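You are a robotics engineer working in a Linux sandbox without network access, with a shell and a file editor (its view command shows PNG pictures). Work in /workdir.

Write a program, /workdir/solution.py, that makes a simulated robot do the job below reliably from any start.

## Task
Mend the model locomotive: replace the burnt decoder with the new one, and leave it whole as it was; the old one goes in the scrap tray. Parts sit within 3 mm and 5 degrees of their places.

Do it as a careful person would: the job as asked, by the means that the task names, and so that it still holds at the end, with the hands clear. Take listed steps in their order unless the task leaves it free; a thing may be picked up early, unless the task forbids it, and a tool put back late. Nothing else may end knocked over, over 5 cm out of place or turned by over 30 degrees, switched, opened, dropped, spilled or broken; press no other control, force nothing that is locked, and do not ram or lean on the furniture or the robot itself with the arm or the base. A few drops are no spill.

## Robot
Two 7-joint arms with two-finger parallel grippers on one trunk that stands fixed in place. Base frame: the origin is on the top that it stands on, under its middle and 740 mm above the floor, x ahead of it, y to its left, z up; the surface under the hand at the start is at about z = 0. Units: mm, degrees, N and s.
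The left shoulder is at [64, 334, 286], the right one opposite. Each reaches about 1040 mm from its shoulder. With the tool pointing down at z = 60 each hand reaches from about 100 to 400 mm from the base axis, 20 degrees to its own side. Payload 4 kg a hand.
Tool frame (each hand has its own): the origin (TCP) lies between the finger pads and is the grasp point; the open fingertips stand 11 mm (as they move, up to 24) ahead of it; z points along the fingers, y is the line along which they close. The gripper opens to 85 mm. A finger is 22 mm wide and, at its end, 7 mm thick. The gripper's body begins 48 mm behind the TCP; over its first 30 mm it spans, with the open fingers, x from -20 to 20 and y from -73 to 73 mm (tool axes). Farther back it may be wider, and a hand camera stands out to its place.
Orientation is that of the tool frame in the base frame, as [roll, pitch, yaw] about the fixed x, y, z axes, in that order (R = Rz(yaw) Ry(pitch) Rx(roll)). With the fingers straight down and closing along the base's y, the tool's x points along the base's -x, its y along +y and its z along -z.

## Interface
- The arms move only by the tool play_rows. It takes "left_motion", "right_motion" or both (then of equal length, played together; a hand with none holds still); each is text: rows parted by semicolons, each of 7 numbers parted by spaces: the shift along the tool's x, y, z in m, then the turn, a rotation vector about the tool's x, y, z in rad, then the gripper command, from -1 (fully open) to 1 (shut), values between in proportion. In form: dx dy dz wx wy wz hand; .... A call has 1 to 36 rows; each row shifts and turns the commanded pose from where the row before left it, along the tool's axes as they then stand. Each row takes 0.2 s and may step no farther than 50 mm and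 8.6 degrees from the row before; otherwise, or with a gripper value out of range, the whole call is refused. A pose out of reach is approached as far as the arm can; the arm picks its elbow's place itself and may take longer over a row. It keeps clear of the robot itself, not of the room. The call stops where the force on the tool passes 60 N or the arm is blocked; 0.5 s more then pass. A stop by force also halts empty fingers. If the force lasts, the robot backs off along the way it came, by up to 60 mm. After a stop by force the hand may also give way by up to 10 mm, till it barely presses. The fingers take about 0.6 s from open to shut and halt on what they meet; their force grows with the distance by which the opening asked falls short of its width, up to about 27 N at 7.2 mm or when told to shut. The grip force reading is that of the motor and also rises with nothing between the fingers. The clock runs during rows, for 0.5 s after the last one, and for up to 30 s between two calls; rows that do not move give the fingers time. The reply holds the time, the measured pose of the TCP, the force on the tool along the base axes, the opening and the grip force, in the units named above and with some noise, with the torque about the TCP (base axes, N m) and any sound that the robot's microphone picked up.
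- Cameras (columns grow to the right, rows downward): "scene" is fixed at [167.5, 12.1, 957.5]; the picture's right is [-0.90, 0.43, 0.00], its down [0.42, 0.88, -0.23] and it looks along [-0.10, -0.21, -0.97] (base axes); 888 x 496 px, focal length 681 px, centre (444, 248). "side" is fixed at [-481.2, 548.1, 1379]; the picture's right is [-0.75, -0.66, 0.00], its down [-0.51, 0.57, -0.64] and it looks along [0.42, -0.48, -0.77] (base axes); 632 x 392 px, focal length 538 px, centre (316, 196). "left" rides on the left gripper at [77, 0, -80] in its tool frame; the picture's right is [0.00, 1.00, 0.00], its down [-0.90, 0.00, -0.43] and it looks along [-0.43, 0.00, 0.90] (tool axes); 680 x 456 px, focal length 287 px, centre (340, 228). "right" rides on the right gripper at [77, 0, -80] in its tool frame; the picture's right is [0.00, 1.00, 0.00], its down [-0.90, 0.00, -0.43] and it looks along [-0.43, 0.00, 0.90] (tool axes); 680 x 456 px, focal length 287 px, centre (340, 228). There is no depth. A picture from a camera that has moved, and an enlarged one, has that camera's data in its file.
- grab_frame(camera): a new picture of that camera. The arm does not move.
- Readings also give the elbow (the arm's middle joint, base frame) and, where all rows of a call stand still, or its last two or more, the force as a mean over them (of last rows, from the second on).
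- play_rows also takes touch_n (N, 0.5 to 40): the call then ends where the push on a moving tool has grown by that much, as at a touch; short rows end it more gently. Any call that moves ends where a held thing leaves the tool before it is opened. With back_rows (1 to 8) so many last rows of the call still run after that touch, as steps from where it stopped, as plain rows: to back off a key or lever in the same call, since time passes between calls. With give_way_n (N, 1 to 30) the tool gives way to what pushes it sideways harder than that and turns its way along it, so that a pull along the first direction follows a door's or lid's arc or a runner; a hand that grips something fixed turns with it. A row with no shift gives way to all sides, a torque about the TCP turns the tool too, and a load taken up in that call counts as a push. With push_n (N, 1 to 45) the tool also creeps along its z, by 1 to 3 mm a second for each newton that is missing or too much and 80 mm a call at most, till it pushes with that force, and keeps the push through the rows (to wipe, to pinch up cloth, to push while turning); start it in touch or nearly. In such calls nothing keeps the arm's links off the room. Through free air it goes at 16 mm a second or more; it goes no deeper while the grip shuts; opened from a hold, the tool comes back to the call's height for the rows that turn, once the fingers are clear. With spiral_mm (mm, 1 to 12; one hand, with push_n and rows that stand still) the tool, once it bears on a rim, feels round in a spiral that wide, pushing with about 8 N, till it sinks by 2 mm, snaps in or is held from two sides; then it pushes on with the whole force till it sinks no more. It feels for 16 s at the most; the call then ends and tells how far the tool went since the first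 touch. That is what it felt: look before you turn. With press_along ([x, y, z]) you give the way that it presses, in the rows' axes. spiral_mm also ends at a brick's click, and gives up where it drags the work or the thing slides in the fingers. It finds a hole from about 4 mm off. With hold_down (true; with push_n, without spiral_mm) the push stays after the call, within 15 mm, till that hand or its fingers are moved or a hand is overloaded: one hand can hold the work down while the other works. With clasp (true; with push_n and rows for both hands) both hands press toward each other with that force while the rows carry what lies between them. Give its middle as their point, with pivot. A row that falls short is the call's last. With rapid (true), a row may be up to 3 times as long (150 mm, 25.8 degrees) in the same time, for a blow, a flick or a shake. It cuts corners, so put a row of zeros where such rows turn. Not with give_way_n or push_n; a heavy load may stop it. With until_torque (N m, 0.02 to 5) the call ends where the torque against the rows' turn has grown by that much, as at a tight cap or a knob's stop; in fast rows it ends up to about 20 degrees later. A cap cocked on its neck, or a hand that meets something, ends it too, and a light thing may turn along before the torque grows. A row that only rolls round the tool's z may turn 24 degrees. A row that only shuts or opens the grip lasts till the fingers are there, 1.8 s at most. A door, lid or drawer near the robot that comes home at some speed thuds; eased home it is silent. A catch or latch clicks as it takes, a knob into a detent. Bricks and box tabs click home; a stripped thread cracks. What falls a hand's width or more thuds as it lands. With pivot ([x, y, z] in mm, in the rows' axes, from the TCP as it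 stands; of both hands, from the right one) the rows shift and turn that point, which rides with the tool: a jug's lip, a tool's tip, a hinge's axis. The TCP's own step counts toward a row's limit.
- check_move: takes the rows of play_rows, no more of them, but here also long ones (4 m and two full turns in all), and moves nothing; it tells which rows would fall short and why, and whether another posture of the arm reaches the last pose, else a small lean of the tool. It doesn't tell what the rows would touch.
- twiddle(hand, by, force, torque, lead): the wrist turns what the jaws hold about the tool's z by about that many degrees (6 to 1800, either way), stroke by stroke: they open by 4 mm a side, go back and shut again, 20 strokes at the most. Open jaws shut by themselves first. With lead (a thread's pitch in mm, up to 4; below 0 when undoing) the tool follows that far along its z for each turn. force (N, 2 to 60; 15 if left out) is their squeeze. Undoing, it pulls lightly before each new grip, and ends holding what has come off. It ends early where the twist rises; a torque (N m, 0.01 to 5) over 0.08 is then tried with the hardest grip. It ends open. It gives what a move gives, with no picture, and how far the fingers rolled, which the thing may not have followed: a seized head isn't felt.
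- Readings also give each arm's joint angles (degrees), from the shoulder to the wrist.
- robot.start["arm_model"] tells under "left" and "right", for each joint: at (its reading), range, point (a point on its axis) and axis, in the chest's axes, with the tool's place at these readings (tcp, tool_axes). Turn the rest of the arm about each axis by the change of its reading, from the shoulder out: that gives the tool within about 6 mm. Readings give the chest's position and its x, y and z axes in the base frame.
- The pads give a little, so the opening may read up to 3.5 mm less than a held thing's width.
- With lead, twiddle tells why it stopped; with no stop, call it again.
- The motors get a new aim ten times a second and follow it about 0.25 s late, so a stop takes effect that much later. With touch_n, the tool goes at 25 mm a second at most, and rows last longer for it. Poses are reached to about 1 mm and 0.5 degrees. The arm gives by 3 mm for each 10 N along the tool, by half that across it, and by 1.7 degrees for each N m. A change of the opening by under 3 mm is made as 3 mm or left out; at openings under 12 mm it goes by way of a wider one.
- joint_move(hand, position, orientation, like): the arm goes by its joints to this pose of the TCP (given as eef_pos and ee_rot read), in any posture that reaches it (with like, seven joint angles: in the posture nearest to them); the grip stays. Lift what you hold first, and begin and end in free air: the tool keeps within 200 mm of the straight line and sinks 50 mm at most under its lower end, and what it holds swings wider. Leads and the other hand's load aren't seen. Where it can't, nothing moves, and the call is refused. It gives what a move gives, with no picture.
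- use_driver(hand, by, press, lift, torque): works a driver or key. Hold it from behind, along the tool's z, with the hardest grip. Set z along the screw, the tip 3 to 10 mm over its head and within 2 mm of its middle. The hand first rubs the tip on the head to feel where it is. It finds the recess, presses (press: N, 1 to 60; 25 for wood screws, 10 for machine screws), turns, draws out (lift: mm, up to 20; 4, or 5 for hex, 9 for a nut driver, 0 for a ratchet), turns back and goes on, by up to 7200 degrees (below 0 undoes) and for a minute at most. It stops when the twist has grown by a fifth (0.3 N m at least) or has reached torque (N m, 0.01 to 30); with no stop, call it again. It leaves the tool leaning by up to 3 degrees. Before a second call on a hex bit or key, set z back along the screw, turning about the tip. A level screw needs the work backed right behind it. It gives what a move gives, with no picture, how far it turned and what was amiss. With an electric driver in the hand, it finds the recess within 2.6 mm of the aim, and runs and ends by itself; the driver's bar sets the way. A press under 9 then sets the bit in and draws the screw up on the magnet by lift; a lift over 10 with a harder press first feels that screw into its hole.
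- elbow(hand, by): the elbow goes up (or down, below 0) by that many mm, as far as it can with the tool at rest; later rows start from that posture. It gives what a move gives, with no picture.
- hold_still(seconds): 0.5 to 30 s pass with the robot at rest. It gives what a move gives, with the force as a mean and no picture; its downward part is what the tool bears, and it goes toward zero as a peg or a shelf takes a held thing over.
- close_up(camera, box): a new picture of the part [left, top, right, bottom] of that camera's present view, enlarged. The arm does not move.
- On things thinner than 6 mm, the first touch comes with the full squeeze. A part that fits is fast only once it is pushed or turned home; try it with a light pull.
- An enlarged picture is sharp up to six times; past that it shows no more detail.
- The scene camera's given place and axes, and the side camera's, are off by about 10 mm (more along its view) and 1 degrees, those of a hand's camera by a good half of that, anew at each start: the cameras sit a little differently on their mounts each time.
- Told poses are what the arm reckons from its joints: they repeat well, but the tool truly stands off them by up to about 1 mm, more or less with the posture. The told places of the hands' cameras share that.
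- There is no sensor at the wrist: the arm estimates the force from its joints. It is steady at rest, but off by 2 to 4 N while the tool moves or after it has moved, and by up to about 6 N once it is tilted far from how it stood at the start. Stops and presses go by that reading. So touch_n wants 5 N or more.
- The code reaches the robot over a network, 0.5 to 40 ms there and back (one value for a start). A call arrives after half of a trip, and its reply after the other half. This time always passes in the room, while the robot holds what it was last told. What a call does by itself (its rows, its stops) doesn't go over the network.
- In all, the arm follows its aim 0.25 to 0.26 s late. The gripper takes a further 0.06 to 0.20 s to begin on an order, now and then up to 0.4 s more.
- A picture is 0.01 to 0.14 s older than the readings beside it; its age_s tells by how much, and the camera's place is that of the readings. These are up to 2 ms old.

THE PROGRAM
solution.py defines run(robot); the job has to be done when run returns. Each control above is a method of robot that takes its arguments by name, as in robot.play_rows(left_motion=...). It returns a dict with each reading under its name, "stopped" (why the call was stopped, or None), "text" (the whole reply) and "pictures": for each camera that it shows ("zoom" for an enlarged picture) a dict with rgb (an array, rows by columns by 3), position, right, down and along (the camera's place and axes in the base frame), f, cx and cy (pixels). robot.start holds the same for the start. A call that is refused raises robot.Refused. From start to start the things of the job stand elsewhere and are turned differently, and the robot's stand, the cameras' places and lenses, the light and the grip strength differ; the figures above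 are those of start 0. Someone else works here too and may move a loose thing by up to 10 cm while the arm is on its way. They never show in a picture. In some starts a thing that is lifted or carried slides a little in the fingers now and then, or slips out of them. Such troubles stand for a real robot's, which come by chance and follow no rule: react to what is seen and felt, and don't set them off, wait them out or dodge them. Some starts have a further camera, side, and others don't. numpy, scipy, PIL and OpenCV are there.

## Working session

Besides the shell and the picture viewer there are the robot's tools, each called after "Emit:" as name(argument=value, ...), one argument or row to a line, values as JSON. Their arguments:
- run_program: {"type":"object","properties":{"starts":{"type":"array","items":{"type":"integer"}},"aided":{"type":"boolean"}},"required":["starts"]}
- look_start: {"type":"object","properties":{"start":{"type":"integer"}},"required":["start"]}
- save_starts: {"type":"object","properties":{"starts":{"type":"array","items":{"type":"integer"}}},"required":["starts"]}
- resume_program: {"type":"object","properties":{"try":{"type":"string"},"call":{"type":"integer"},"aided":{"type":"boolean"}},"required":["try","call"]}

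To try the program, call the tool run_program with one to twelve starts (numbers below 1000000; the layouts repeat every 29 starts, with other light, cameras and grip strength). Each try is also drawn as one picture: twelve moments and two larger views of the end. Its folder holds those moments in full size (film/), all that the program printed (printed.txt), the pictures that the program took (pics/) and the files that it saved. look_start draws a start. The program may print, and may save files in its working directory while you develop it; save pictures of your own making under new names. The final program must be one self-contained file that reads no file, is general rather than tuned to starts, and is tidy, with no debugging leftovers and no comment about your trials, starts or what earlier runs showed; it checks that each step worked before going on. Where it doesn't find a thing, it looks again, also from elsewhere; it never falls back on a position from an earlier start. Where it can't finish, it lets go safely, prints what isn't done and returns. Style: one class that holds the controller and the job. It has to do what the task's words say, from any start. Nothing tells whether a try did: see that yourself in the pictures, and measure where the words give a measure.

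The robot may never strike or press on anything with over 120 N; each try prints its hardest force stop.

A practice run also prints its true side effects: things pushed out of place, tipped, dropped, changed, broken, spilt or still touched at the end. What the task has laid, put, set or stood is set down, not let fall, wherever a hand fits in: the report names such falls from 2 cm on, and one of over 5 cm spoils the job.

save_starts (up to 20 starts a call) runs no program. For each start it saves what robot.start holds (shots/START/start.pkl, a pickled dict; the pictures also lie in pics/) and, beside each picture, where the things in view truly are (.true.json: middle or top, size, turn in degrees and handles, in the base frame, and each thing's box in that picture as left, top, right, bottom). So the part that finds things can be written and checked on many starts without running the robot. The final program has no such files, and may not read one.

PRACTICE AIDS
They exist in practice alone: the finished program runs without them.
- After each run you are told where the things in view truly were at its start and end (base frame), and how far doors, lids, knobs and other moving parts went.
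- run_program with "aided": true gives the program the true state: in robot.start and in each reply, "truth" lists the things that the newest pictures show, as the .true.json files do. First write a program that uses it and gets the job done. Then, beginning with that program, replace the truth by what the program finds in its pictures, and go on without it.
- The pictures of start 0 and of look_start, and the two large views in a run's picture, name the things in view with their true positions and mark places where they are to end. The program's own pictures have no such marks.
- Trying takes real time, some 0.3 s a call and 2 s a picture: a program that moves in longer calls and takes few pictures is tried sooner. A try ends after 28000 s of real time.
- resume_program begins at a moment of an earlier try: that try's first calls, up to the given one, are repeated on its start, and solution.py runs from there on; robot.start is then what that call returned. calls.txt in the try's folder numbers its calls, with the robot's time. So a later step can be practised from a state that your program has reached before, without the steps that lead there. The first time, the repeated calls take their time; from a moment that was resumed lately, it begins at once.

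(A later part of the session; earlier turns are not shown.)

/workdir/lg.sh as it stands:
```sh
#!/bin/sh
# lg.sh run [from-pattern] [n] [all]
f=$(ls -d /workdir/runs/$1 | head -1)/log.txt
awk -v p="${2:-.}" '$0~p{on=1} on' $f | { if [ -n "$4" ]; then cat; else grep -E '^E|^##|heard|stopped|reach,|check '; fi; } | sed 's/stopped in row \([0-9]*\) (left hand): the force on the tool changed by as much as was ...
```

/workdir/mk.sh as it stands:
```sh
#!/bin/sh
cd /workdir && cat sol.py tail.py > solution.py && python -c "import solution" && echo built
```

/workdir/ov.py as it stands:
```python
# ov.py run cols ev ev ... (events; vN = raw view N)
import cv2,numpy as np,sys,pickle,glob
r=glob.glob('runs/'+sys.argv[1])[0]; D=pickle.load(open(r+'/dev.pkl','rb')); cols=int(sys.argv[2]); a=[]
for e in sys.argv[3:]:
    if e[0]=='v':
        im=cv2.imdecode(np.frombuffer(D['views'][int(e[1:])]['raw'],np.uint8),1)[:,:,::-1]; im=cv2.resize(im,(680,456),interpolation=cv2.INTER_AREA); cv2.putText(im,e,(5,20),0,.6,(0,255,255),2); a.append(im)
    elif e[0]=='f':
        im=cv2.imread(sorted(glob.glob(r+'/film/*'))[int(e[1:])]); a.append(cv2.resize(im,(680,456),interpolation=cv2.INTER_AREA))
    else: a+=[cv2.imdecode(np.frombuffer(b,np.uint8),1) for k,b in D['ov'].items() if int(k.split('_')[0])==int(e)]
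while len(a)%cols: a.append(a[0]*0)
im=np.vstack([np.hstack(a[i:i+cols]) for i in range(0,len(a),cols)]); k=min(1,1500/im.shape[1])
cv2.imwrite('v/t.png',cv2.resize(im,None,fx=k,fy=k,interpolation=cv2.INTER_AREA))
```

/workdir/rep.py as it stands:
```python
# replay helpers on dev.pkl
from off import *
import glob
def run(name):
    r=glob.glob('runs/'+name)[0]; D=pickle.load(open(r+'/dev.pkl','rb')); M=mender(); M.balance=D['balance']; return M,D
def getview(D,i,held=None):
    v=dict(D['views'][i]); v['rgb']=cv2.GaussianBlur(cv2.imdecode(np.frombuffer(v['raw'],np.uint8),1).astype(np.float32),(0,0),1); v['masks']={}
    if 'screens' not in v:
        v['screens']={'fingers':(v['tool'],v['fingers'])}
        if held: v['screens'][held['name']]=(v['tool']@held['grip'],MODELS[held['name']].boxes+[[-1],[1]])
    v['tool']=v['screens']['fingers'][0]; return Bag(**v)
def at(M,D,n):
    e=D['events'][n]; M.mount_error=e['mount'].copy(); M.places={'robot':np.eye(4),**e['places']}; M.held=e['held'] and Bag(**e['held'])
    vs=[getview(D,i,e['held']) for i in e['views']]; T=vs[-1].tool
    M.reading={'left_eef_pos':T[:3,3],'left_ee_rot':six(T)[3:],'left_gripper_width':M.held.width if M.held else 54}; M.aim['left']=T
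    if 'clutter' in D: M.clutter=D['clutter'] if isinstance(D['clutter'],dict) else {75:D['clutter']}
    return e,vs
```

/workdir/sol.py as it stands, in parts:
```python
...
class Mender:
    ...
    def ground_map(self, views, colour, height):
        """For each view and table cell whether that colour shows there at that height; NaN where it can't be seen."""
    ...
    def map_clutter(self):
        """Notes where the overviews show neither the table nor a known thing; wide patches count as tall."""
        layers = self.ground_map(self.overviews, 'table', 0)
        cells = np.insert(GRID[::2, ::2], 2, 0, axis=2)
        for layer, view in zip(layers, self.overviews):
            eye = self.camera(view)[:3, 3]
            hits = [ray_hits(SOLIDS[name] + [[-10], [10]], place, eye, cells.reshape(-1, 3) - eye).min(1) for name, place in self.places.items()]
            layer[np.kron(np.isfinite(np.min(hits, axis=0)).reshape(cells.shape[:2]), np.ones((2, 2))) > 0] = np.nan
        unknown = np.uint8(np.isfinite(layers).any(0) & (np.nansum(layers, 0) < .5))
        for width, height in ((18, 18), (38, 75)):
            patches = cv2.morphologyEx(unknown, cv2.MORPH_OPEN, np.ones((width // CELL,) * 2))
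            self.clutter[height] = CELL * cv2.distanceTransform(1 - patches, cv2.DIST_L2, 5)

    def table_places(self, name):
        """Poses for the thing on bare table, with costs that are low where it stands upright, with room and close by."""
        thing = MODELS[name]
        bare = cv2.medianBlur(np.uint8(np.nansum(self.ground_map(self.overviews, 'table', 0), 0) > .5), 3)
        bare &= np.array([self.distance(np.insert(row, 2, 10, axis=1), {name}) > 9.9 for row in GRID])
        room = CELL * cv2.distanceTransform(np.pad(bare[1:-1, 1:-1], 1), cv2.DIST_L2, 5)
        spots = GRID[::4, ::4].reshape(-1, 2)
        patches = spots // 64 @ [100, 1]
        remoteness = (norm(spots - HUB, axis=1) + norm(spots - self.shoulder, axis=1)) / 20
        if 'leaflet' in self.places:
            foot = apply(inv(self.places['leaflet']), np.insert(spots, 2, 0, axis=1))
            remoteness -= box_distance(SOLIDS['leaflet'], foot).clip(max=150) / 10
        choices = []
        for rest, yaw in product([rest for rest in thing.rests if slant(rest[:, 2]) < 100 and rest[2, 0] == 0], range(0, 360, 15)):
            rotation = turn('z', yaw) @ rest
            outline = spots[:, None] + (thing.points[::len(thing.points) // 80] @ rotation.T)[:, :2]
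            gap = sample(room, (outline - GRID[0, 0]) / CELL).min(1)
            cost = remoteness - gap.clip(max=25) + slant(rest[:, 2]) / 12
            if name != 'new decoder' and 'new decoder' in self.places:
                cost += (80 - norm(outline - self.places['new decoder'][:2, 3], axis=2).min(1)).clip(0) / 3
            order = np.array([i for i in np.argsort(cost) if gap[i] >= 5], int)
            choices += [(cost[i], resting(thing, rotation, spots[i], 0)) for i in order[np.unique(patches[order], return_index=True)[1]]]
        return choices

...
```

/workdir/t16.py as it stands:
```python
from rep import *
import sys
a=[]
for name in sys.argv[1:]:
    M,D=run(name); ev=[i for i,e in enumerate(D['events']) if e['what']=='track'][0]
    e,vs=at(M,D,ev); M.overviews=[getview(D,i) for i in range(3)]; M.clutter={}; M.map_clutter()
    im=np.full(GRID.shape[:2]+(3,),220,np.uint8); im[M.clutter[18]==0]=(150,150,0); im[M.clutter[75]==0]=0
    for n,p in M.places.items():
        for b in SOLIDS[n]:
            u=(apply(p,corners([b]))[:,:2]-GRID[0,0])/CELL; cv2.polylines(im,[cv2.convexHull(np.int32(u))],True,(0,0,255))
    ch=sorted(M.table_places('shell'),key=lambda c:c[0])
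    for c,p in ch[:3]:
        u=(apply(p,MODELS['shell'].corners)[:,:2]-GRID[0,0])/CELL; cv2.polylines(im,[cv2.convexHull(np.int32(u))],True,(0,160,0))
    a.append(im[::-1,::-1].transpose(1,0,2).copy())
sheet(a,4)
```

View /workdir/v/t.png

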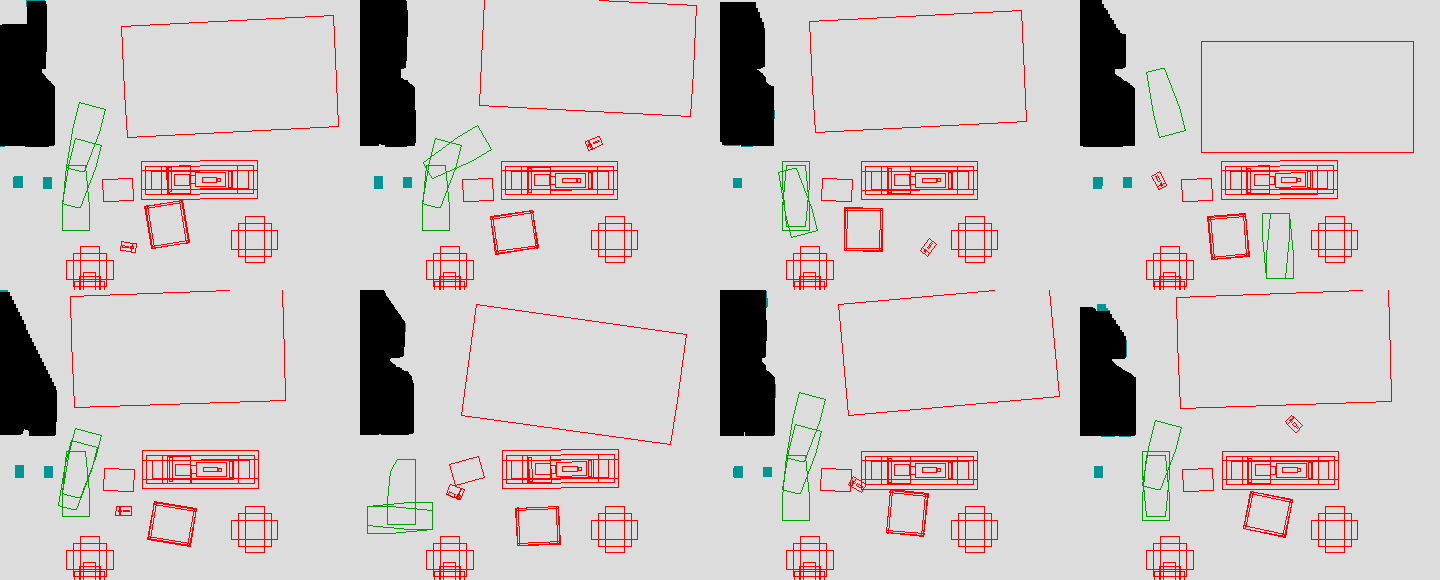

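```bash
cd /workdir && python - <<'E'
s=open('/workdir/sol.py').read()
def rep(a,b,n=1):
    global s
    assert s.count(a)==n,(s.count(a),a)
    s=s.replace(a,b)
rep("((18, 18), (38, 75))","((14, 18), (38, 75))")
rep('''        bare = cv2.medianBlur(np.uint8(np.nansum(self.ground_map(self.overviews, 'table', 0), 0) > .5), 3)
''','''        layers = np.uint8(self.ground_map(self.overviews, 'table', 0) > .5)
        bare = np.max([cv2.erode(cv2.medianBlur(layer, 3), np.ones((3, 3))) for layer in layers], axis=0)
''')
rep("if gap[i] >= 5]","if gap[i] >= 3]")
open('/workdir/sol.py','w').write(s)
E
./mk.sh; python t16.py 020_start10 020_start13 020_start14 020_start7 020_start15 020_start16 020_start19 019_start0
```

```text
built
```

View /workdir/v/t.png

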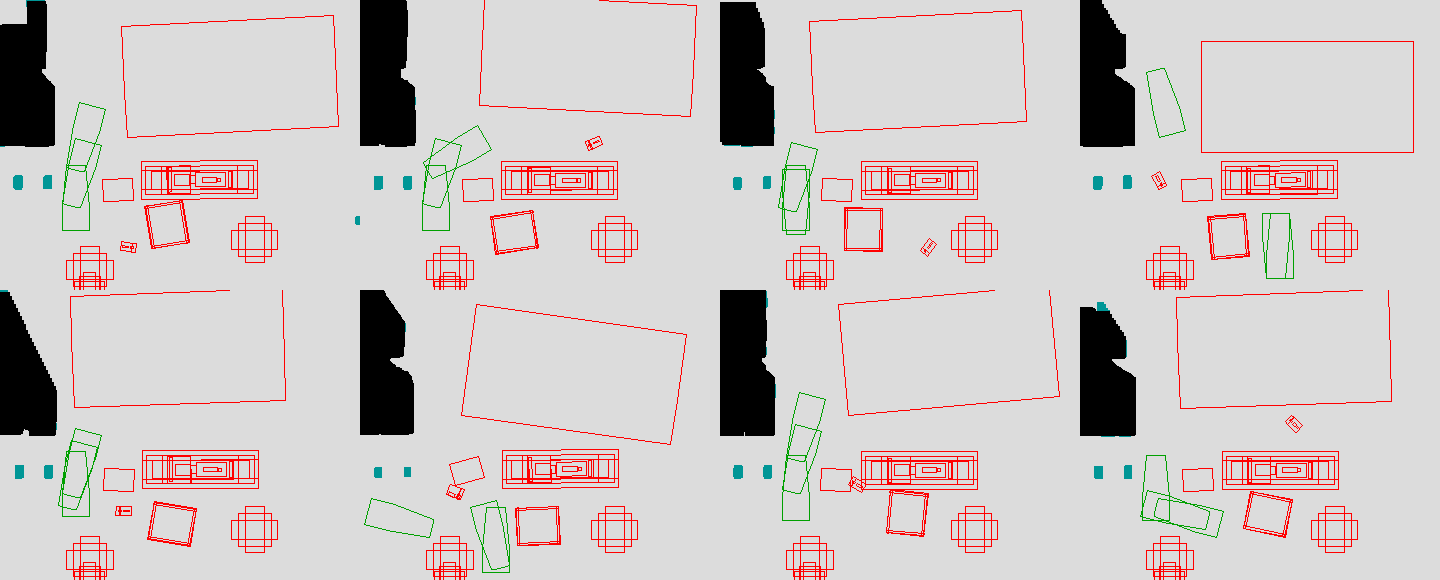

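Emit:
run_program(
  starts=[13,6,16,19,15,14,10,7],
  aided=true,
)

```text
start 13: the program ran to its end; ended at 152 s after 100 calls; force stops 0; side effects: none; picture: runs/025_start13/film.png
truly, at the start (base frame, mm): new decoder middle [254.0, -288.0, 10.0], turned 112.0 degrees; locomotive shell middle [180.0, -219.0, 79.0], turned -90.0 degrees; scrap top [75.0, -128.0, 4.0], turned -82.0 degrees; locomotive leaflet middle [415.0, -275.0, 133.0], turned -93.0 degrees; locomotive chassis middle [180.0, -220.0, 46.0], turned -90.0 degrees
truly, at the end (base frame, mm): new decoder middle [254.0, -288.0, 10.0], turned 112.0 degrees; locomotive shell middle [165.0, -79.0, 31.0], turned -179.0 degrees; burnt decoder middle [180.0, -239.0, 64.0], turned -90.0 degrees; scrap top [43.0, -131.0, 4.0], turned -74.0 degrees; antistatic pad middle [159.0, -55.0, 6.0], turned -90.0 degrees; locomotive chassis middle [180.0, -219.0, 46.0], turned -90.0 degrees; scrap tray middle [43.0, -131.0, 11.0], turned -74.0 degrees; blue plug middle [178.0, 80.0, 7.0], turned -90.0 degrees; blue plug middle [178.0, 138.0, 7.0], turned -90.0 degrees; blue lead middle [65.0, 109.0, 3.0]; locomotive leaflet middle [415.0, -275.0, 133.0], turned -93.0 degrees; yellow plug middle [176.0, 204.0, 7.0], turned -90.0 degrees; yellow lead middle [65.0, 233.0, 3.0]; yellow plug middle [176.0, 262.0, 7.0], turned -90.0 degrees
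Setback: stopped in row 12 (left hand): the held thing left the tool; the commanded pose is now the measured one
Setback: the shell could not be made out
Setback: the shell lies so that the hand cannot take it
Setback: the shell lies so that the hand cannot take it
Setback: the shell lies so that the hand cannot take it
Setback: the shell lies so that the hand cannot take it
Not done: taking the shell off; putting the burnt decoder in the scrap tray; plugging the new decoder in; putting the shell back on
calls 100 checks 33 pics 22 sim 152 real 293 cpu 64

start 6: the program ran to its end; ended at 312 s after 193 calls; force stops 0; side effects: none; picture: runs/025_start6/film.png
truly, at the start (base frame, mm): new decoder middle [41.0, -241.0, 10.0], turned 47.0 degrees; locomotive shell middle [180.0, -220.0, 79.0], turned -90.0 degrees; scrap top [68.0, -113.0, 4.0], turned 84.0 degrees; locomotive leaflet middle [411.0, -259.0, 133.0], turned -86.0 degrees; wiring chart middle [469.0, 295.0, 145.0], turned -90.0 degrees; locomotive chassis middle [180.0, -220.0, 46.0], turned -90.0 degrees
truly, at the end (base frame, mm): new decoder middle [180.0, -240.0, 64.0], turned -90.0 degrees; locomotive shell middle [180.0, -220.0, 79.0], turned -90.0 degrees; burnt decoder middle [69.0, -114.0, 14.0], turned -95.0 degrees; scrap top [68.0, -113.0, 4.0], turned 84.0 degrees; locomotive chassis middle [180.0, -220.0, 46.0], turned -90.0 degrees; scrap tray middle [68.0, -113.0, 11.0], turned 84.0 degrees; locomotive leaflet middle [411.0, -259.0, 133.0], turned -86.0 degrees; antistatic pad middle [160.0, -55.0, 6.0], turned -90.0 degrees; blue plug middle [179.0, 80.0, 7.0], turned -90.0 degrees; blue lead middle [65.0, 109.0, 3.0]; blue plug middle [179.0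, 138.0, 7.0], turned -90.0 degrees
Setback: the arm fell short of its aim
Setback: the arm fell short of its aim
calls 193 checks 29 pics 47 sim 312 real 551 cpu 83

start 16: the program ran to its end; ended at 591 s after 259 calls; force stops 0; side effects: lc chassis was pushed out of place; picture: runs/025_start16/film.png
truly, at the start (base frame, mm): new decoder middle [134.0, -8.0, 8.0], turned -116.0 degrees; locomotive shell middle [180.0, -220.0, 79.0], turned -90.0 degrees; scrap top [66.0, -175.0, 4.0], turned -88.0 degrees; locomotive leaflet middle [355.0, -241.0, 133.0], turned -98.0 degrees; locomotive chassis middle [180.0, -220.0, 46.0], turned -90.0 degrees; scrap tray middle [66.0, -175.0, 11.0], turned -88.0 degrees; wiring chart middle [469.0, 295.0, 145.0], turned -90.0 degrees; antistatic pad middle [176.0, -34.0, 6.0], turned -76.0 degrees
truly, at the end (base frame, mm): new decoder middle [134.0, -8.0, 8.0], turned -116.0 degrees; locomotive shell middle [249.0, -28.0, 80.0], turned -90.0 degrees; scrap top [66.0, -175.0, 4.0], turned -88.0 degrees; locomotive chassis middle [249.0, -14.0, 50.0], turned -90.0 degrees; locomotive leaflet middle [355.0, -241.0, 133.0], turned -98.0 degrees; antistatic pad middle [176.0, -34.0, 6.0], turned -76.0 degrees; scrap tray middle [66.0, -175.0, 11.0], turned -88.0 degrees; blue plug middle [179.0, 80.0, 7.0], turned -90.0 degrees; blue plug middle [179.0, 138.0, 7.0], turned -90.0 degrees; blue lead middle [65.0, 109.0, 3.0]
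Setback: the arm fell short of its aim
Setback: stopped in row 5 (left hand): the held thing left the tool; the commanded pose is now the measured one
  return _methods._mean(a, axis=axis, dtype=dtype,
  ret = ret.dtype.type(ret / rcount)
Setback: the burnt decoder could not be made out
Setback: the burnt decoder could not be made out
Setback: the burnt decoder could not be made out
Setback: the burnt decoder could not be made out
Setback: the arm fell short of its aim
Setback: the burnt decoder could not be made out
Not done: putting the burnt decoder in the scrap tray; plugging the new decoder in; putting the shell back on
calls 259 checks 23 pics 106 sim 591 real 947 cpu 170

start 19: the program ran to its end; ended at 285 s after 155 calls; force stops 0; side effects: none; picture: runs/025_start19/film.png
truly, at the start (base frame, mm): new decoder middle [151.0, -94.0, 15.0], turned 57.0 degrees; locomotive shell middle [180.0, -220.0, 79.0], turned -90.0 degrees; scrap top [92.0, -195.0, 4.0], turned 175.0 degrees; locomotive leaflet middle [403.0, -279.0, 133.0], turned -85.0 degrees; wiring chart middle [469.0, 295.0, 145.0], turned -90.0 degrees
truly, at the end (base frame, mm): new decoder middle [180.0, -241.0, 64.0], turned -90.0 degrees; locomotive shell middle [179.0, -221.0, 79.0], turned -90.0 degrees; burnt decoder middle [94.0, -195.0, 14.0], turned -66.0 degrees; scrap top [92.0, -195.0, 4.0], turned 175.0 degrees; locomotive chassis middle [179.0, -221.0, 46.0], turned -90.0 degrees; scrap tray middle [92.0, -195.0, 11.0], turned 175.0 degrees; locomotive leaflet middle [403.0, -279.0, 133.0], turned -85.0 degrees; antistatic pad middle [160.0, -52.0, 6.0], turned -90.0 degrees; blue plug middle [179.0, 80.0, 7.0], turned -90.0 degrees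; blue lead middle [65.0, 109.0, 3.0]; blue plug middle [179.0, 138.0, 7.0], turned -90.0 degrees
calls 155 checks 22 pics 39 sim 285 real 516 cpu 73

start 15: the program ran to its end; ended at 388 s after 261 calls; force stops 0; side effects: none; picture: runs/025_start15/film.png
truly, at the start (base frame, mm): new decoder middle [98.0, -66.0, 10.0], turned 88.0 degrees; locomotive shell middle [180.0, -220.0, 79.0], turned -90.0 degrees; scrap top [70.0, -163.0, 4.0], turned -99.0 degrees; locomotive leaflet middle [406.0, -173.0, 133.0], turned -89.0 degrees; wiring chart middle [469.0, 295.0, 145.0], turned -90.0 degrees; locomotive chassis middle [180.0, -220.0, 46.0], turned -90.0 degrees
truly, at the end (base frame, mm): locomotive shell middle [180.0, -219.0, 79.0], turned -91.0 degrees; burnt decoder middle [71.0, -165.0, 14.0], turned -99.0 degrees; scrap top [70.0, -163.0, 4.0], turned -99.0 degrees; locomotive chassis middle [180.0, -220.0, 46.0], turned -90.0 degrees; scrap tray middle [70.0, -163.0, 11.0], turned -99.0 degrees; locomotive leaflet middle [406.0, -173.0, 133.0], turned -89.0 degrees; antistatic pad middle [160.0, -55.0, 6.0], turned -90.0 degrees; blue plug middle [179.0, 80.0, 7.0], turned -90.0 degrees; blue lead middle [65.0, 109.0, 3.0]; blue plug middle [179.0, 138.0, 7.0], turned -90.0 degrees
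Setback: stopped in row 19 (left hand): the held thing left the tool; the commanded pose is now the measured one
calls 261 checks 46 pics 61 sim 388 real 679 cpu 102

start 14: the program ran to its end; ended at 344 s after 202 calls; force stops 0; side effects: none; picture: runs/025_start14/film.png
truly, at the start (base frame, mm): new decoder middle [42.0, -239.0, 10.0], turned 141.0 degrees; locomotive shell middle [180.0, -220.0, 79.0], turned -90.0 degrees; scrap top [81.0, -107.0, 4.0], turned -1.0 degrees; locomotive leaflet middle [381.0, -215.0, 133.0], turned -87.0 degrees; wiring chart middle [469.0, 295.0, 145.0], turned -90.0 degrees
truly, at the end (base frame, mm): new decoder middle [180.0, -242.0, 64.0], turned -90.0 degrees; locomotive shell middle [215.0, 5.0, 29.0], turned -75.0 degrees; burnt decoder middle [84.0, -107.0, 14.0], turned -92.0 degrees; scrap top [81.0, -107.0, 4.0], turned -1.0 degrees; antistatic pad middle [160.0, -55.0, 6.0], turned -90.0 degrees; blue plug middle [179.0, 80.0, 7.0], turned -90.0 degrees; scrap tray middle [81.0, -107.0, 11.0], turned -1.0 degrees; locomotive chassis middle [180.0, -222.0, 46.0], turned -90.0 degrees; blue plug middle [179.0, 138.0, 7.0], turned -90.0 degrees; locomotive leaflet middle [381.0, -215.0, 133.0], turned -87.0 degrees; blue lead middle [65.0, 109.0, 3.0]; yellow plug middle [176.0, 204.0, 7.0], turned -90.0 degrees; yellow plug middle [176.0, 262.0, 7.0], turned -90.0 degrees; yellow lead middle [65.0, 233.0, 3.0]; red plug middle [176.0, 328.0, 7.0], turned -90.0 degrees; wiring chart middle [469.0, 295.0, 145.0], turned -90.0 degrees
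Setback: the arm fell short of its aim
Setback: there is no room for the shell
Setback: there is no room for the shell
Setback: there is no room for the shell
Setback: there is no room for the shell
Setback: there is no room for the shell
Setback: there is no room for the shell
Not done: putting the shell back on
calls 202 checks 26 pics 43 sim 344 real 575 cpu 88

start 10: the program ran to its end; ended at 248 s after 157 calls; force stops 0; side effects: none; picture: runs/025_start10/film.png
truly, at the start (base frame, mm): new decoder middle [47.0, -76.0, 10.0], turned -96.0 degrees; locomotive shell middle [180.0, -220.0, 79.0], turned -90.0 degrees; scrap top [90.0, -154.0, 4.0], turned -171.0 degrees; locomotive leaflet middle [373.0, -280.0, 133.0], turned -88.0 degrees; wiring chart middle [469.0, 295.0, 145.0], turned -90.0 degrees
truly, at the end (base frame, mm): locomotive shell middle [180.0, -218.0, 79.0], turned -90.0 degrees; burnt decoder middle [91.0, -155.0, 14.0], turned -80.0 degrees; scrap top [90.0, -154.0, 4.0], turned -171.0 degrees; locomotive chassis middle [180.0, -219.0, 46.0], turned -90.0 degrees; locomotive leaflet middle [373.0, -280.0, 133.0], turned -88.0 degrees; scrap tray middle [90.0, -154.0, 11.0], turned -171.0 degrees; antistatic pad middle [160.0, -55.0, 6.0], turned -90.0 degrees; blue plug middle [179.0, 80.0, 7.0], turned -90.0 degrees; blue lead middle [65.0, 109.0, 3.0]; blue plug middle [179.0, 138.0, 7.0], turned -90.0 degrees
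calls 157 checks 22 pics 39 sim 248 real 425 cpu 63

start 7: the program ran to its end; ended at 202 s after 54 calls; force stops 0; side effects: none; picture: runs/025_start7/film.png
truly, at the start (base frame, mm): new decoder middle [179.0, 19.0, 10.0], turned -151.0 degrees; locomotive shell middle [180.0, -220.0, 79.0], turned -90.0 degrees; scrap top [66.0, -117.0, 4.0], turned -175.0 degrees; locomotive leaflet middle [331.0, -276.0, 133.0], turned -90.0 degrees; locomotive chassis middle [180.0, -220.0, 46.0], turned -90.0 degrees
truly, at the end (base frame, mm): new decoder middle [179.0, 19.0, 10.0], turned -151.0 degrees; locomotive shell middle [180.0, -219.0, 81.0], turned -90.0 degrees; burnt decoder middle [180.0, -240.0, 64.0], turned -90.0 degrees; scrap top [66.0, -117.0, 4.0], turned -175.0 degrees; locomotive chassis middle [180.0, -220.0, 46.0], turned -90.0 degrees; locomotive leaflet middle [331.0, -276.0, 133.0], turned -90.0 degrees; antistatic pad middle [160.0, -55.0, 6.0], turned -90.0 degrees; scrap tray middle [66.0, -117.0, 11.0], turned -175.0 degrees; blue plug middle [179.0, 80.0, 7.0], turned -90.0 degrees; blue lead middle [65.0, 109.0, 3.0]; blue plug middle [179.0, 138.0, 7.0], turned -90.0 degrees; yellow plug middle [176.0, 204.0, 7.0], turned -90.0 degrees
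Setback: there is no room for the shell
Setback: there is no room for the shell
Setback: there is no room for the shell
Setback: there is no room for the shell
Setback: there is no room for the shell
Setback: there is no room for the shell
Setback: there is no room for the shell
Not done: taking the shell off; putting the burnt decoder in the scrap tray; plugging the new decoder in; putting the shell back on
calls 54 checks 17 pics 9 sim 202 real 502 cpu 151
```

```bash
cd /workdir; ./lg.sh 025_start16 'pick shell' 32 all | cut -c1-170
```

```text
## pick shell w46 tool [181 -178 117 -180 0 180]
 19   t49 p1 [181.3 -212.0 150.3] [-180.0 0.2 -91.1] F[-0.4 0.6 1.6] w58.3  
 20   t52 p14 [182.2 -177.7 177] [-179.8 0.3 -180] F[0.4 0.8 2.4] w58.3  
E8 track shell [181.1 -220.5 50.8 -0.3 0.1 -90.1] v[6] share 0.97 tr[180, -220, 79] y-90.0 t0
 22   t53 p2 [182.3 -177.9 176.9] [-179.9 -0.2 -180] F[0.3 0.8 2] w58.3  
 23   t54 p2 [182.2 -177.9 177] [-179.9 -0.2 -180] F[0.4 0.8 1.9] w58.3  
 24   t55 p2 [181.1 -178.7 178.1] [-179.9 -0.2 -180] F[0.7 0.7 1.6] w58.3  
 25   t56 p2 [181.3 -177.7 178.1] [-179.9 -0.2 -180] F[1.0 0.6 1.6] w58.3  
 26   t60 p17 [181.1 -177.6 116.8] [180.0 -0.2 -180] F[0.4 0.5 1.3] w58.3 T7 
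E9 track shell [180.8 -220.3 50.9 -0.4 0.2 -90.2] v[7] share 0.88 tr[180, -220, 79] y-90.0 t0
 28   t61 p2 [181.1 -177.8 115.8] [180.0 -0.2 -180] F[0.1 0.4 1] w58.3  
 29   t62 p1 [181.0 -177.3 116.1] [179.9 -0.2 -180] F[0.3 0.3 0.9] w46.8  heard: pop
 30   t64 p7 [181.1 -177.1 125.7] [179.6 -0.2 -180] F[-0.2 0.5 -5.3] w46.8  heard: snap
 31   t66 p8 [181.5 -177.6 180.4] [179.8 -0.5 -180] F[-0.9 0.7 -6.6] w46.8  
E10 grip shell [180.9 -220.7 114.6 -0.8 0.4 -90.1] v[8] in hand [-0.0 -43.3 65.6 -0.3 -0.2 -89.9] tr[180, -220, 143] y-90.0 t0
 34   t74 p16 [250.4 9.4 116.8] [-177.9 1.3 179.9] F[0.6 -15.2 23.6] w59.2  
## Setback: the arm fell short of its aim
 35   t75 p2 [250.4 9.4 116.8] [-177.9 1.3 179.9] F[0.6 -15.3 23.5] w59.2  
 36   t77 p1 [250.5 8.9 119.5] [-179.3 1.2 179.9] F[0.2 -1.1 -2.4] w57.4  
 37   t78 p5 [249.2 16.7 137.9] [-179.0 0.8 179.9] F[-0.4 -3.4 -2.9] w54.2  stopped in row 5 (left hand): the held thing left the tool
## Setback: stopped in row 5 (left hand): the held thing left the tool
 38   t79 p1 [249.2 16.7 138.1] [-179.0 0.8 179.9] F[-0.4 -3.5 -2.8] w54.2  
 39   t82 p10 [200.5 -148.7 399.6] [179.7 0.1 -179.9] F[-1.1 1.5 1.3] w53.6  
 41   t85 p14 [169.9 -148.7 379.6] [-179.9 0.3 -89.9] F[1.2 0.3 1.4] w53.6  
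 43   t88 p14 [170.8 -99.5 380] [-179.9 0.3 -0.2] F[-0.2 0.7 2.2] w53.6  
E11 search shell [251.1 -17.1 54.6 0.2 25.0 -90.2] v[9, 10, 11] like 0.83 cpu 4 tr[249, -28, 80] y-90.0 t25
 46   t95 p7 [251.0 -36.1 223.9] [-179.7 0.0 0.2] F[1.8 1.0 -0.1] w53.6  
 49   t98 p14 [250.9 -36.9 223.8] [179.9 0.2 -90] F[0.6 0.8 0.5] w53.6  
E12 search shell [250.6 -16.7 54.8 0.3 24.7 -90.1] v[12, 13] like 0.81 cpu 4 tr[249, -28, 80] y-90.0 t25
## Done: taking the shell off
 52   t104 p8 [181.5 -240.3 163.1] [179.9 0.2 -90] F[0.2 -0.4 1.6] w53.6  
 55   t108 p14 [181.6 -240.6 163.4] [-179.8 0.1 -0.1] F[-0.3 1.1 2.6] w53.6  
```

```bash
cd /workdir && grep -B3 -A1 'fell short' runs/025_start{6,14}/log.txt | cut -d/ -f2- | cut -c1-170; ./lg.sh 025_start7 'pick shell' 14;  ./lg.sh 025_start14 'Done: plugging' 14
```

```text
025_start6/log.txt- 97   t167 p6 [45.4 -235.9 60.8] [179.9 19.9 47.0] F[0.6 0.3 1.2] w18.2  
025_start6/log.txt-E24 grip new decoder [40.7 -241.9 40.0 -0.5 0.4 47.2] v[24] in hand [-0.0 0.6 22.1 -0.4 19.5 -0.2] truth [41.0, -241.0, 40.0] y48.0 t1
025_start6/log.txt-100   t170 p28 [80.9 -235.3 103.7] [-180.0 19.9 11.7] F[0.3 0.0 2.3] w18.2  left hand out of reach, approached as far as the arm can: row 9 (row 9: the
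025_start6/log.txt:## Setback: the arm fell short of its aim
025_start6/log.txt-101   t171 p2 [80.8 -235.3 103.7] [180.0 19.8 11.8] F[0.2 0.1 2.3] w18.2  
025_start6/log.txt-102   t172 p4 [80.1 -235.2 135.8] [179.9 19.8 11.8] F[0.7 0.2 0.9] w17.9  left hand out of reach, approached as far as the arm can: row 4 (row 4: the a
025_start6/log.txt:## Setback: the arm fell short of its aim
025_start6/log.txt-103   check left hand would fall short: row 2, 3, 4 (row 2: the arm would meet the robot's body; short by 52.0 mm and 50.0 degrees; another posture of 
--
025_start14/log.txt-E38 board chassis [180.0 -220.8 50.4 0.0 0.1 -90.0] v[40] share 1.00 truth [180.0, -222.0, 46.0] y-90.0 t0
025_start14/log.txt-E39 grip shell [179.1 -148.2 85.6 -0.4 -35.3 -89.0] v[41] in hand [9.5 -0.3 66.8 0.6 51.0 -0.7] truth [179.0, -141.0, 99.0] y-89.0 t49
025_start14/log.txt-188   t304 p13 [180.4 -202.7 181.6] [179.0 29.6 -90.9] F[1.0 -0.2 -1.8] w38.0  left hand out of reach, approached as far as the arm can: row 5 (row 5:
025_start14/log.txt:## Setback: the arm fell short of its aim
025_start14/log.txt-189   t304 p2 [180.3 -202.8 181.7] [179.0 29.6 -90.9] F[1.0 -0.1 -1.7] w38.0  
## pick shell w46 tool [180 -177 117 -180 0 0]
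E8 track shell [180.3 -218.8 50.8 0.2 0.2 -89.7] v[6] share 0.89 tr[180, -220, 79] y-90.0 t0
E9 track shell [180.3 -218.8 50.7 0.3 0.1 -89.7] v[7] share 0.86 tr[180, -220, 79] y-90.0 t0
 28   t59 p1 [179.6 -176.8 116.5] [-180.0 -0.3 0.2] F[1.3 -1.2 1.8] w46.8  heard: pop
E10 grip shell [180.5 -218.8 115.5 0.4 -0.2 -89.9] v[8] in hand [0.9 41.7 64.6 0.1 0.1 90.1] tr[180, -219, 144] y-90.0 t0
 32   check row 2, 3, 4, 5, 6, 7 (row 2: joint 4 at its end (1 is at the shoulder); short by 27.0 mm and 0.0 degrees
 33   check row 2, 3, 4, 5, 6, 7 (row 2: the arm would meet the other arm; short by 138.0 mm and 9.0 degrees
## Setback: there is no room for the shell
 35   check row 2, 3, 4, 5, 6, 7 (row 2: joint 4 at its end (1 is at the shoulder); short by 27.0 mm and 0.0 degrees
 36   check row 2, 3, 4, 5, 6, 7 (row 2: the arm would meet the other arm; short by 138.0 mm and 9.0 degrees
## Setback: there is no room for the shell
 38   check row 2, 3, 4, 5, 6, 7 (row 2: joint 4 at its end (1 is at the shoulder); short by 27.0 mm and 0.0 degrees
 39   check row 2, 3, 4, 5, 6, 7 (row 2: the arm would meet the other arm; short by 138.0 mm and 9.0 degrees
## Setback: there is no room for the shell
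## Done: plugging the new in
E34 search shell [170.0 27.9 0.8 -1.2 1.0 165.1] v[35, 36] like 0.83 cpu 3 tr[170, 27, 29] y165.0 t0
## pick shell w38 tool [166 28 29 179 1 165]
E35 track shell [169.2 27.3 0.3 -0.4 0.2 164.8] v[37] share 0.96 tr[170, 27, 29] y165.0 t0
E36 track shell [169.0 26.8 0.4 -0.1 0.2 164.6] v[38] share 0.90 tr[170, 27, 29] y165.0 t0
E37 grip shell [164.2 29.0 18.1 0.4 -15.7 164.6] v[39] in hand [2.0 -0.3 41.6 0.7 15.7 0] tr[173, 27, 45] y165.0 t16
E38 board chassis [180.0 -220.8 50.4 0.0 0.1 -90] v[40] share 1.00 tr[180, -222, 46] y-90.0 t0
E39 grip shell [179.1 -148.2 85.6 -0.4 -35.3 -89] v[41] in hand [9.5 -0.3 66.8 0.6 51.0 -0.7] tr[179, -141, 99] y-89.0 t49
188   t304 p13 [180.4 -202.7 181.6] [179.0 29.6 -90.9] F[1.0 -0.2 -1.8] w38.0  left hand out of reach, approached as far as the arm can: row 5 (row 5: joint 6 at its end (1 is
## Setback: the arm fell short of its aim
E40 grip shell [215.7 6.9 22.0 -1.2 -11.1 -74.8] v[42] in hand [17.3 -1.5 77.3 -0.6 62.1 -0.9] tr[216, 1, 50] y-75.0 t14
## Setback: there is no room for the shell
## Setback: there is no room for the shell
## Setback: there is no room for the shell
```

```bash
cd /workdir && ./lg.sh 025_start13 'pick shell' 60 all | grep -v 'F\[.*w53' | cut -c1-165 | head -42; for s in 6 10 14 15 19; do grep -m1 'pick shell' runs/025_start$s/log.txt; done; python ov.py 025_start13 3 10 12 13 f11
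```

```text
## pick shell w46 tool [179 -177 117 -180 0 0]
 19   t48 p1 [181.1 -226.2 150.4] [179.9 0.2 -90] F[-1.2 2.0 0.6] w58.3  
 20   t51 p14 [178.7 -178.2 176.2] [-179.8 0.2 0.2] F[-0.2 -0.4 0.1] w58.3  
E8 track shell [179.4 -219.6 50.9 0.3 0.2 -89.8] v[6] share 0.89 tr[180, -219, 79] y-90.0 t0
 22   t52 p2 [178.6 -178.1 176.3] [-179.9 -0.5 0.2] F[-0.1 -0.1 0.1] w58.3  
 23   t53 p2 [178.7 -178.0 177.5] [-179.9 -0.5 0.1] F[0.1 -0.3 -0.2] w58.3  
 24   t57 p17 [179.5 -177.3 116.4] [-179.9 -0.5 0.1] F[-0.5 -0.1 0.8] w58.3 T7 
E9 track shell [179.5 -219.6 50.9 0.3 0.1 -89.8] v[7] share 0.83 tr[180, -219, 79] y-90.0 t0
 26   t58 p2 [178.8 -178.1 115.5] [-179.9 -0.5 0.1] F[-0.5 0.0 1.1] w58.3  
 27   t59 p2 [178.7 -178.0 116.7] [-179.9 -0.5 0.1] F[-0.3 0.7 0.7] w58.3  
 28   t60 p2 [179.8 -177.3 116.7] [-179.9 -0.5 0.1] F[-0.9 0.5 0.9] w58.3  
 29   t61 p2 [178.7 -176.5 116.9] [-179.9 -0.5 0.1] F[-0.8 0.4 0.8] w58.3  
 30   t62 p1 [178.9 -177.3 117.1] [-179.7 -0.5 0.1] F[-0.5 -0.7 0.7] w46.8  
 31   t64 p7 [178.6 -177.3 125.8] [-179.8 -0.5 0.1] F[-1.1 0.7 -0.1] w46.8  heard: pop
 32   t66 p8 [178.4 -177.2 181.2] [-179.8 -0.5 0.1] F[-1.4 0.5 -1] w46.8  
E10 grip shell [178.9 -219.3 115.0 0.5 -0.1 -89.9] v[8] in hand [-0.1 42.3 66.0 0.0 0.3 90] tr[179, -219, 144] y-90.0 t0
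 35   t72 p24 [216.1 -64.3 180.1] [-179.8 -0.3 -64.2] F[-1.2 0.3 0.2] w0.0  stopped in row 12 (left hand): the held thing left the tool
## Setback: stopped in row 12 (left hand): the held thing left the tool
 36   t73 p2 [216.1 -64.3 180.1] [-179.8 -0.2 -64.2] F[-0.9 0.1 0.1] w0.0  
E11 search shell [163.1 -68.3 25.5 94.9 1.5 1.8] v[9, 10, 11] like 0.74 cpu 4 tr[165, -79, 31] y-179.0 t90
E12 search shell [166.8 -106.1 27.9 -86.0 -1.0 0.7] v[12, 13] like 0.67 cpu 3 tr[165, -79, 31] y-179.0 t90
E13 search shell [166.6 -70.3 31.6 90.2 -6.8 1.1] v[14, 15] like 0.67 cpu 3 tr[165, -79, 31] y-179.0 t90
E14 search shell [167.1 -106.3 28.6 -86.5 0.2 0.7] v[16, 17] like 0.68 cpu 3 tr[165, -79, 31] y-179.0 t90
E15 search shell [166.6 -70.1 31.6 90.7 -6.9 1.1] v[18, 19] like 0.66 cpu 3 tr[165, -79, 31] y-179.0 t90
E16 search shell [167.6 -107.3 30.2 -90.0 -0.7 1.1] v[20, 21] like 0.68 cpu 4 tr[165, -79, 31] y-179.0 t90
## Setback: the shell could not be made out
 80   check row 2, 3 (row 2: joint 4 at its end (1 is at the shoulder); short by 14.0 mm and 6.0 degrees
 81   check row 2, 3 (row 2: joint 4 at its end (1 is at the shoulder); short by 27.0 mm and 14.0 degrees
## Setback: the shell lies so that the hand cannot take it
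 86   check row 2, 3 (row 2: joint 4 at its end (1 is at the shoulder); short by 14.0 mm and 6.0 degrees
 87   check row 2, 3 (row 2: joint 4 at its end (1 is at the shoulder); short by 27.0 mm and 14.0 degrees
## Setback: the shell lies so that the hand cannot take it
 92   check row 2, 3 (row 2: joint 4 at its end (1 is at the shoulder); short by 14.0 mm and 6.0 degrees
 93   check row 2, 3 (row 2: joint 4 at its end (1 is at the shoulder); short by 27.0 mm and 14.0 degrees
## Setback: the shell lies so that the hand cannot take it
 98   check row 2, 3 (row 2: joint 4 at its end (1 is at the shoulder); short by 14.0 mm and 6.0 degrees
 99   check row 2, 3 (row 2: joint 4 at its end (1 is at the shoulder); short by 27.0 mm and 14.0 degrees
## Setback: the shell lies so that the hand cannot take it
## Not done: taking the shell off; putting the burnt in the scrap tray; plugging the new decoder in; putting the shell back on
## pick shell w46 tool [181 -178 117 -180 0 0]
## pick shell w46 tool [180 -177 117 -180 0 0]
## pick shell w46 tool [179 -177 117 -180 -0 -0]
## pick shell w55 tool [181 -179 103 -180 0 -90]
## pick shell w46 tool [180 -178 117 -180 -0 180]
```

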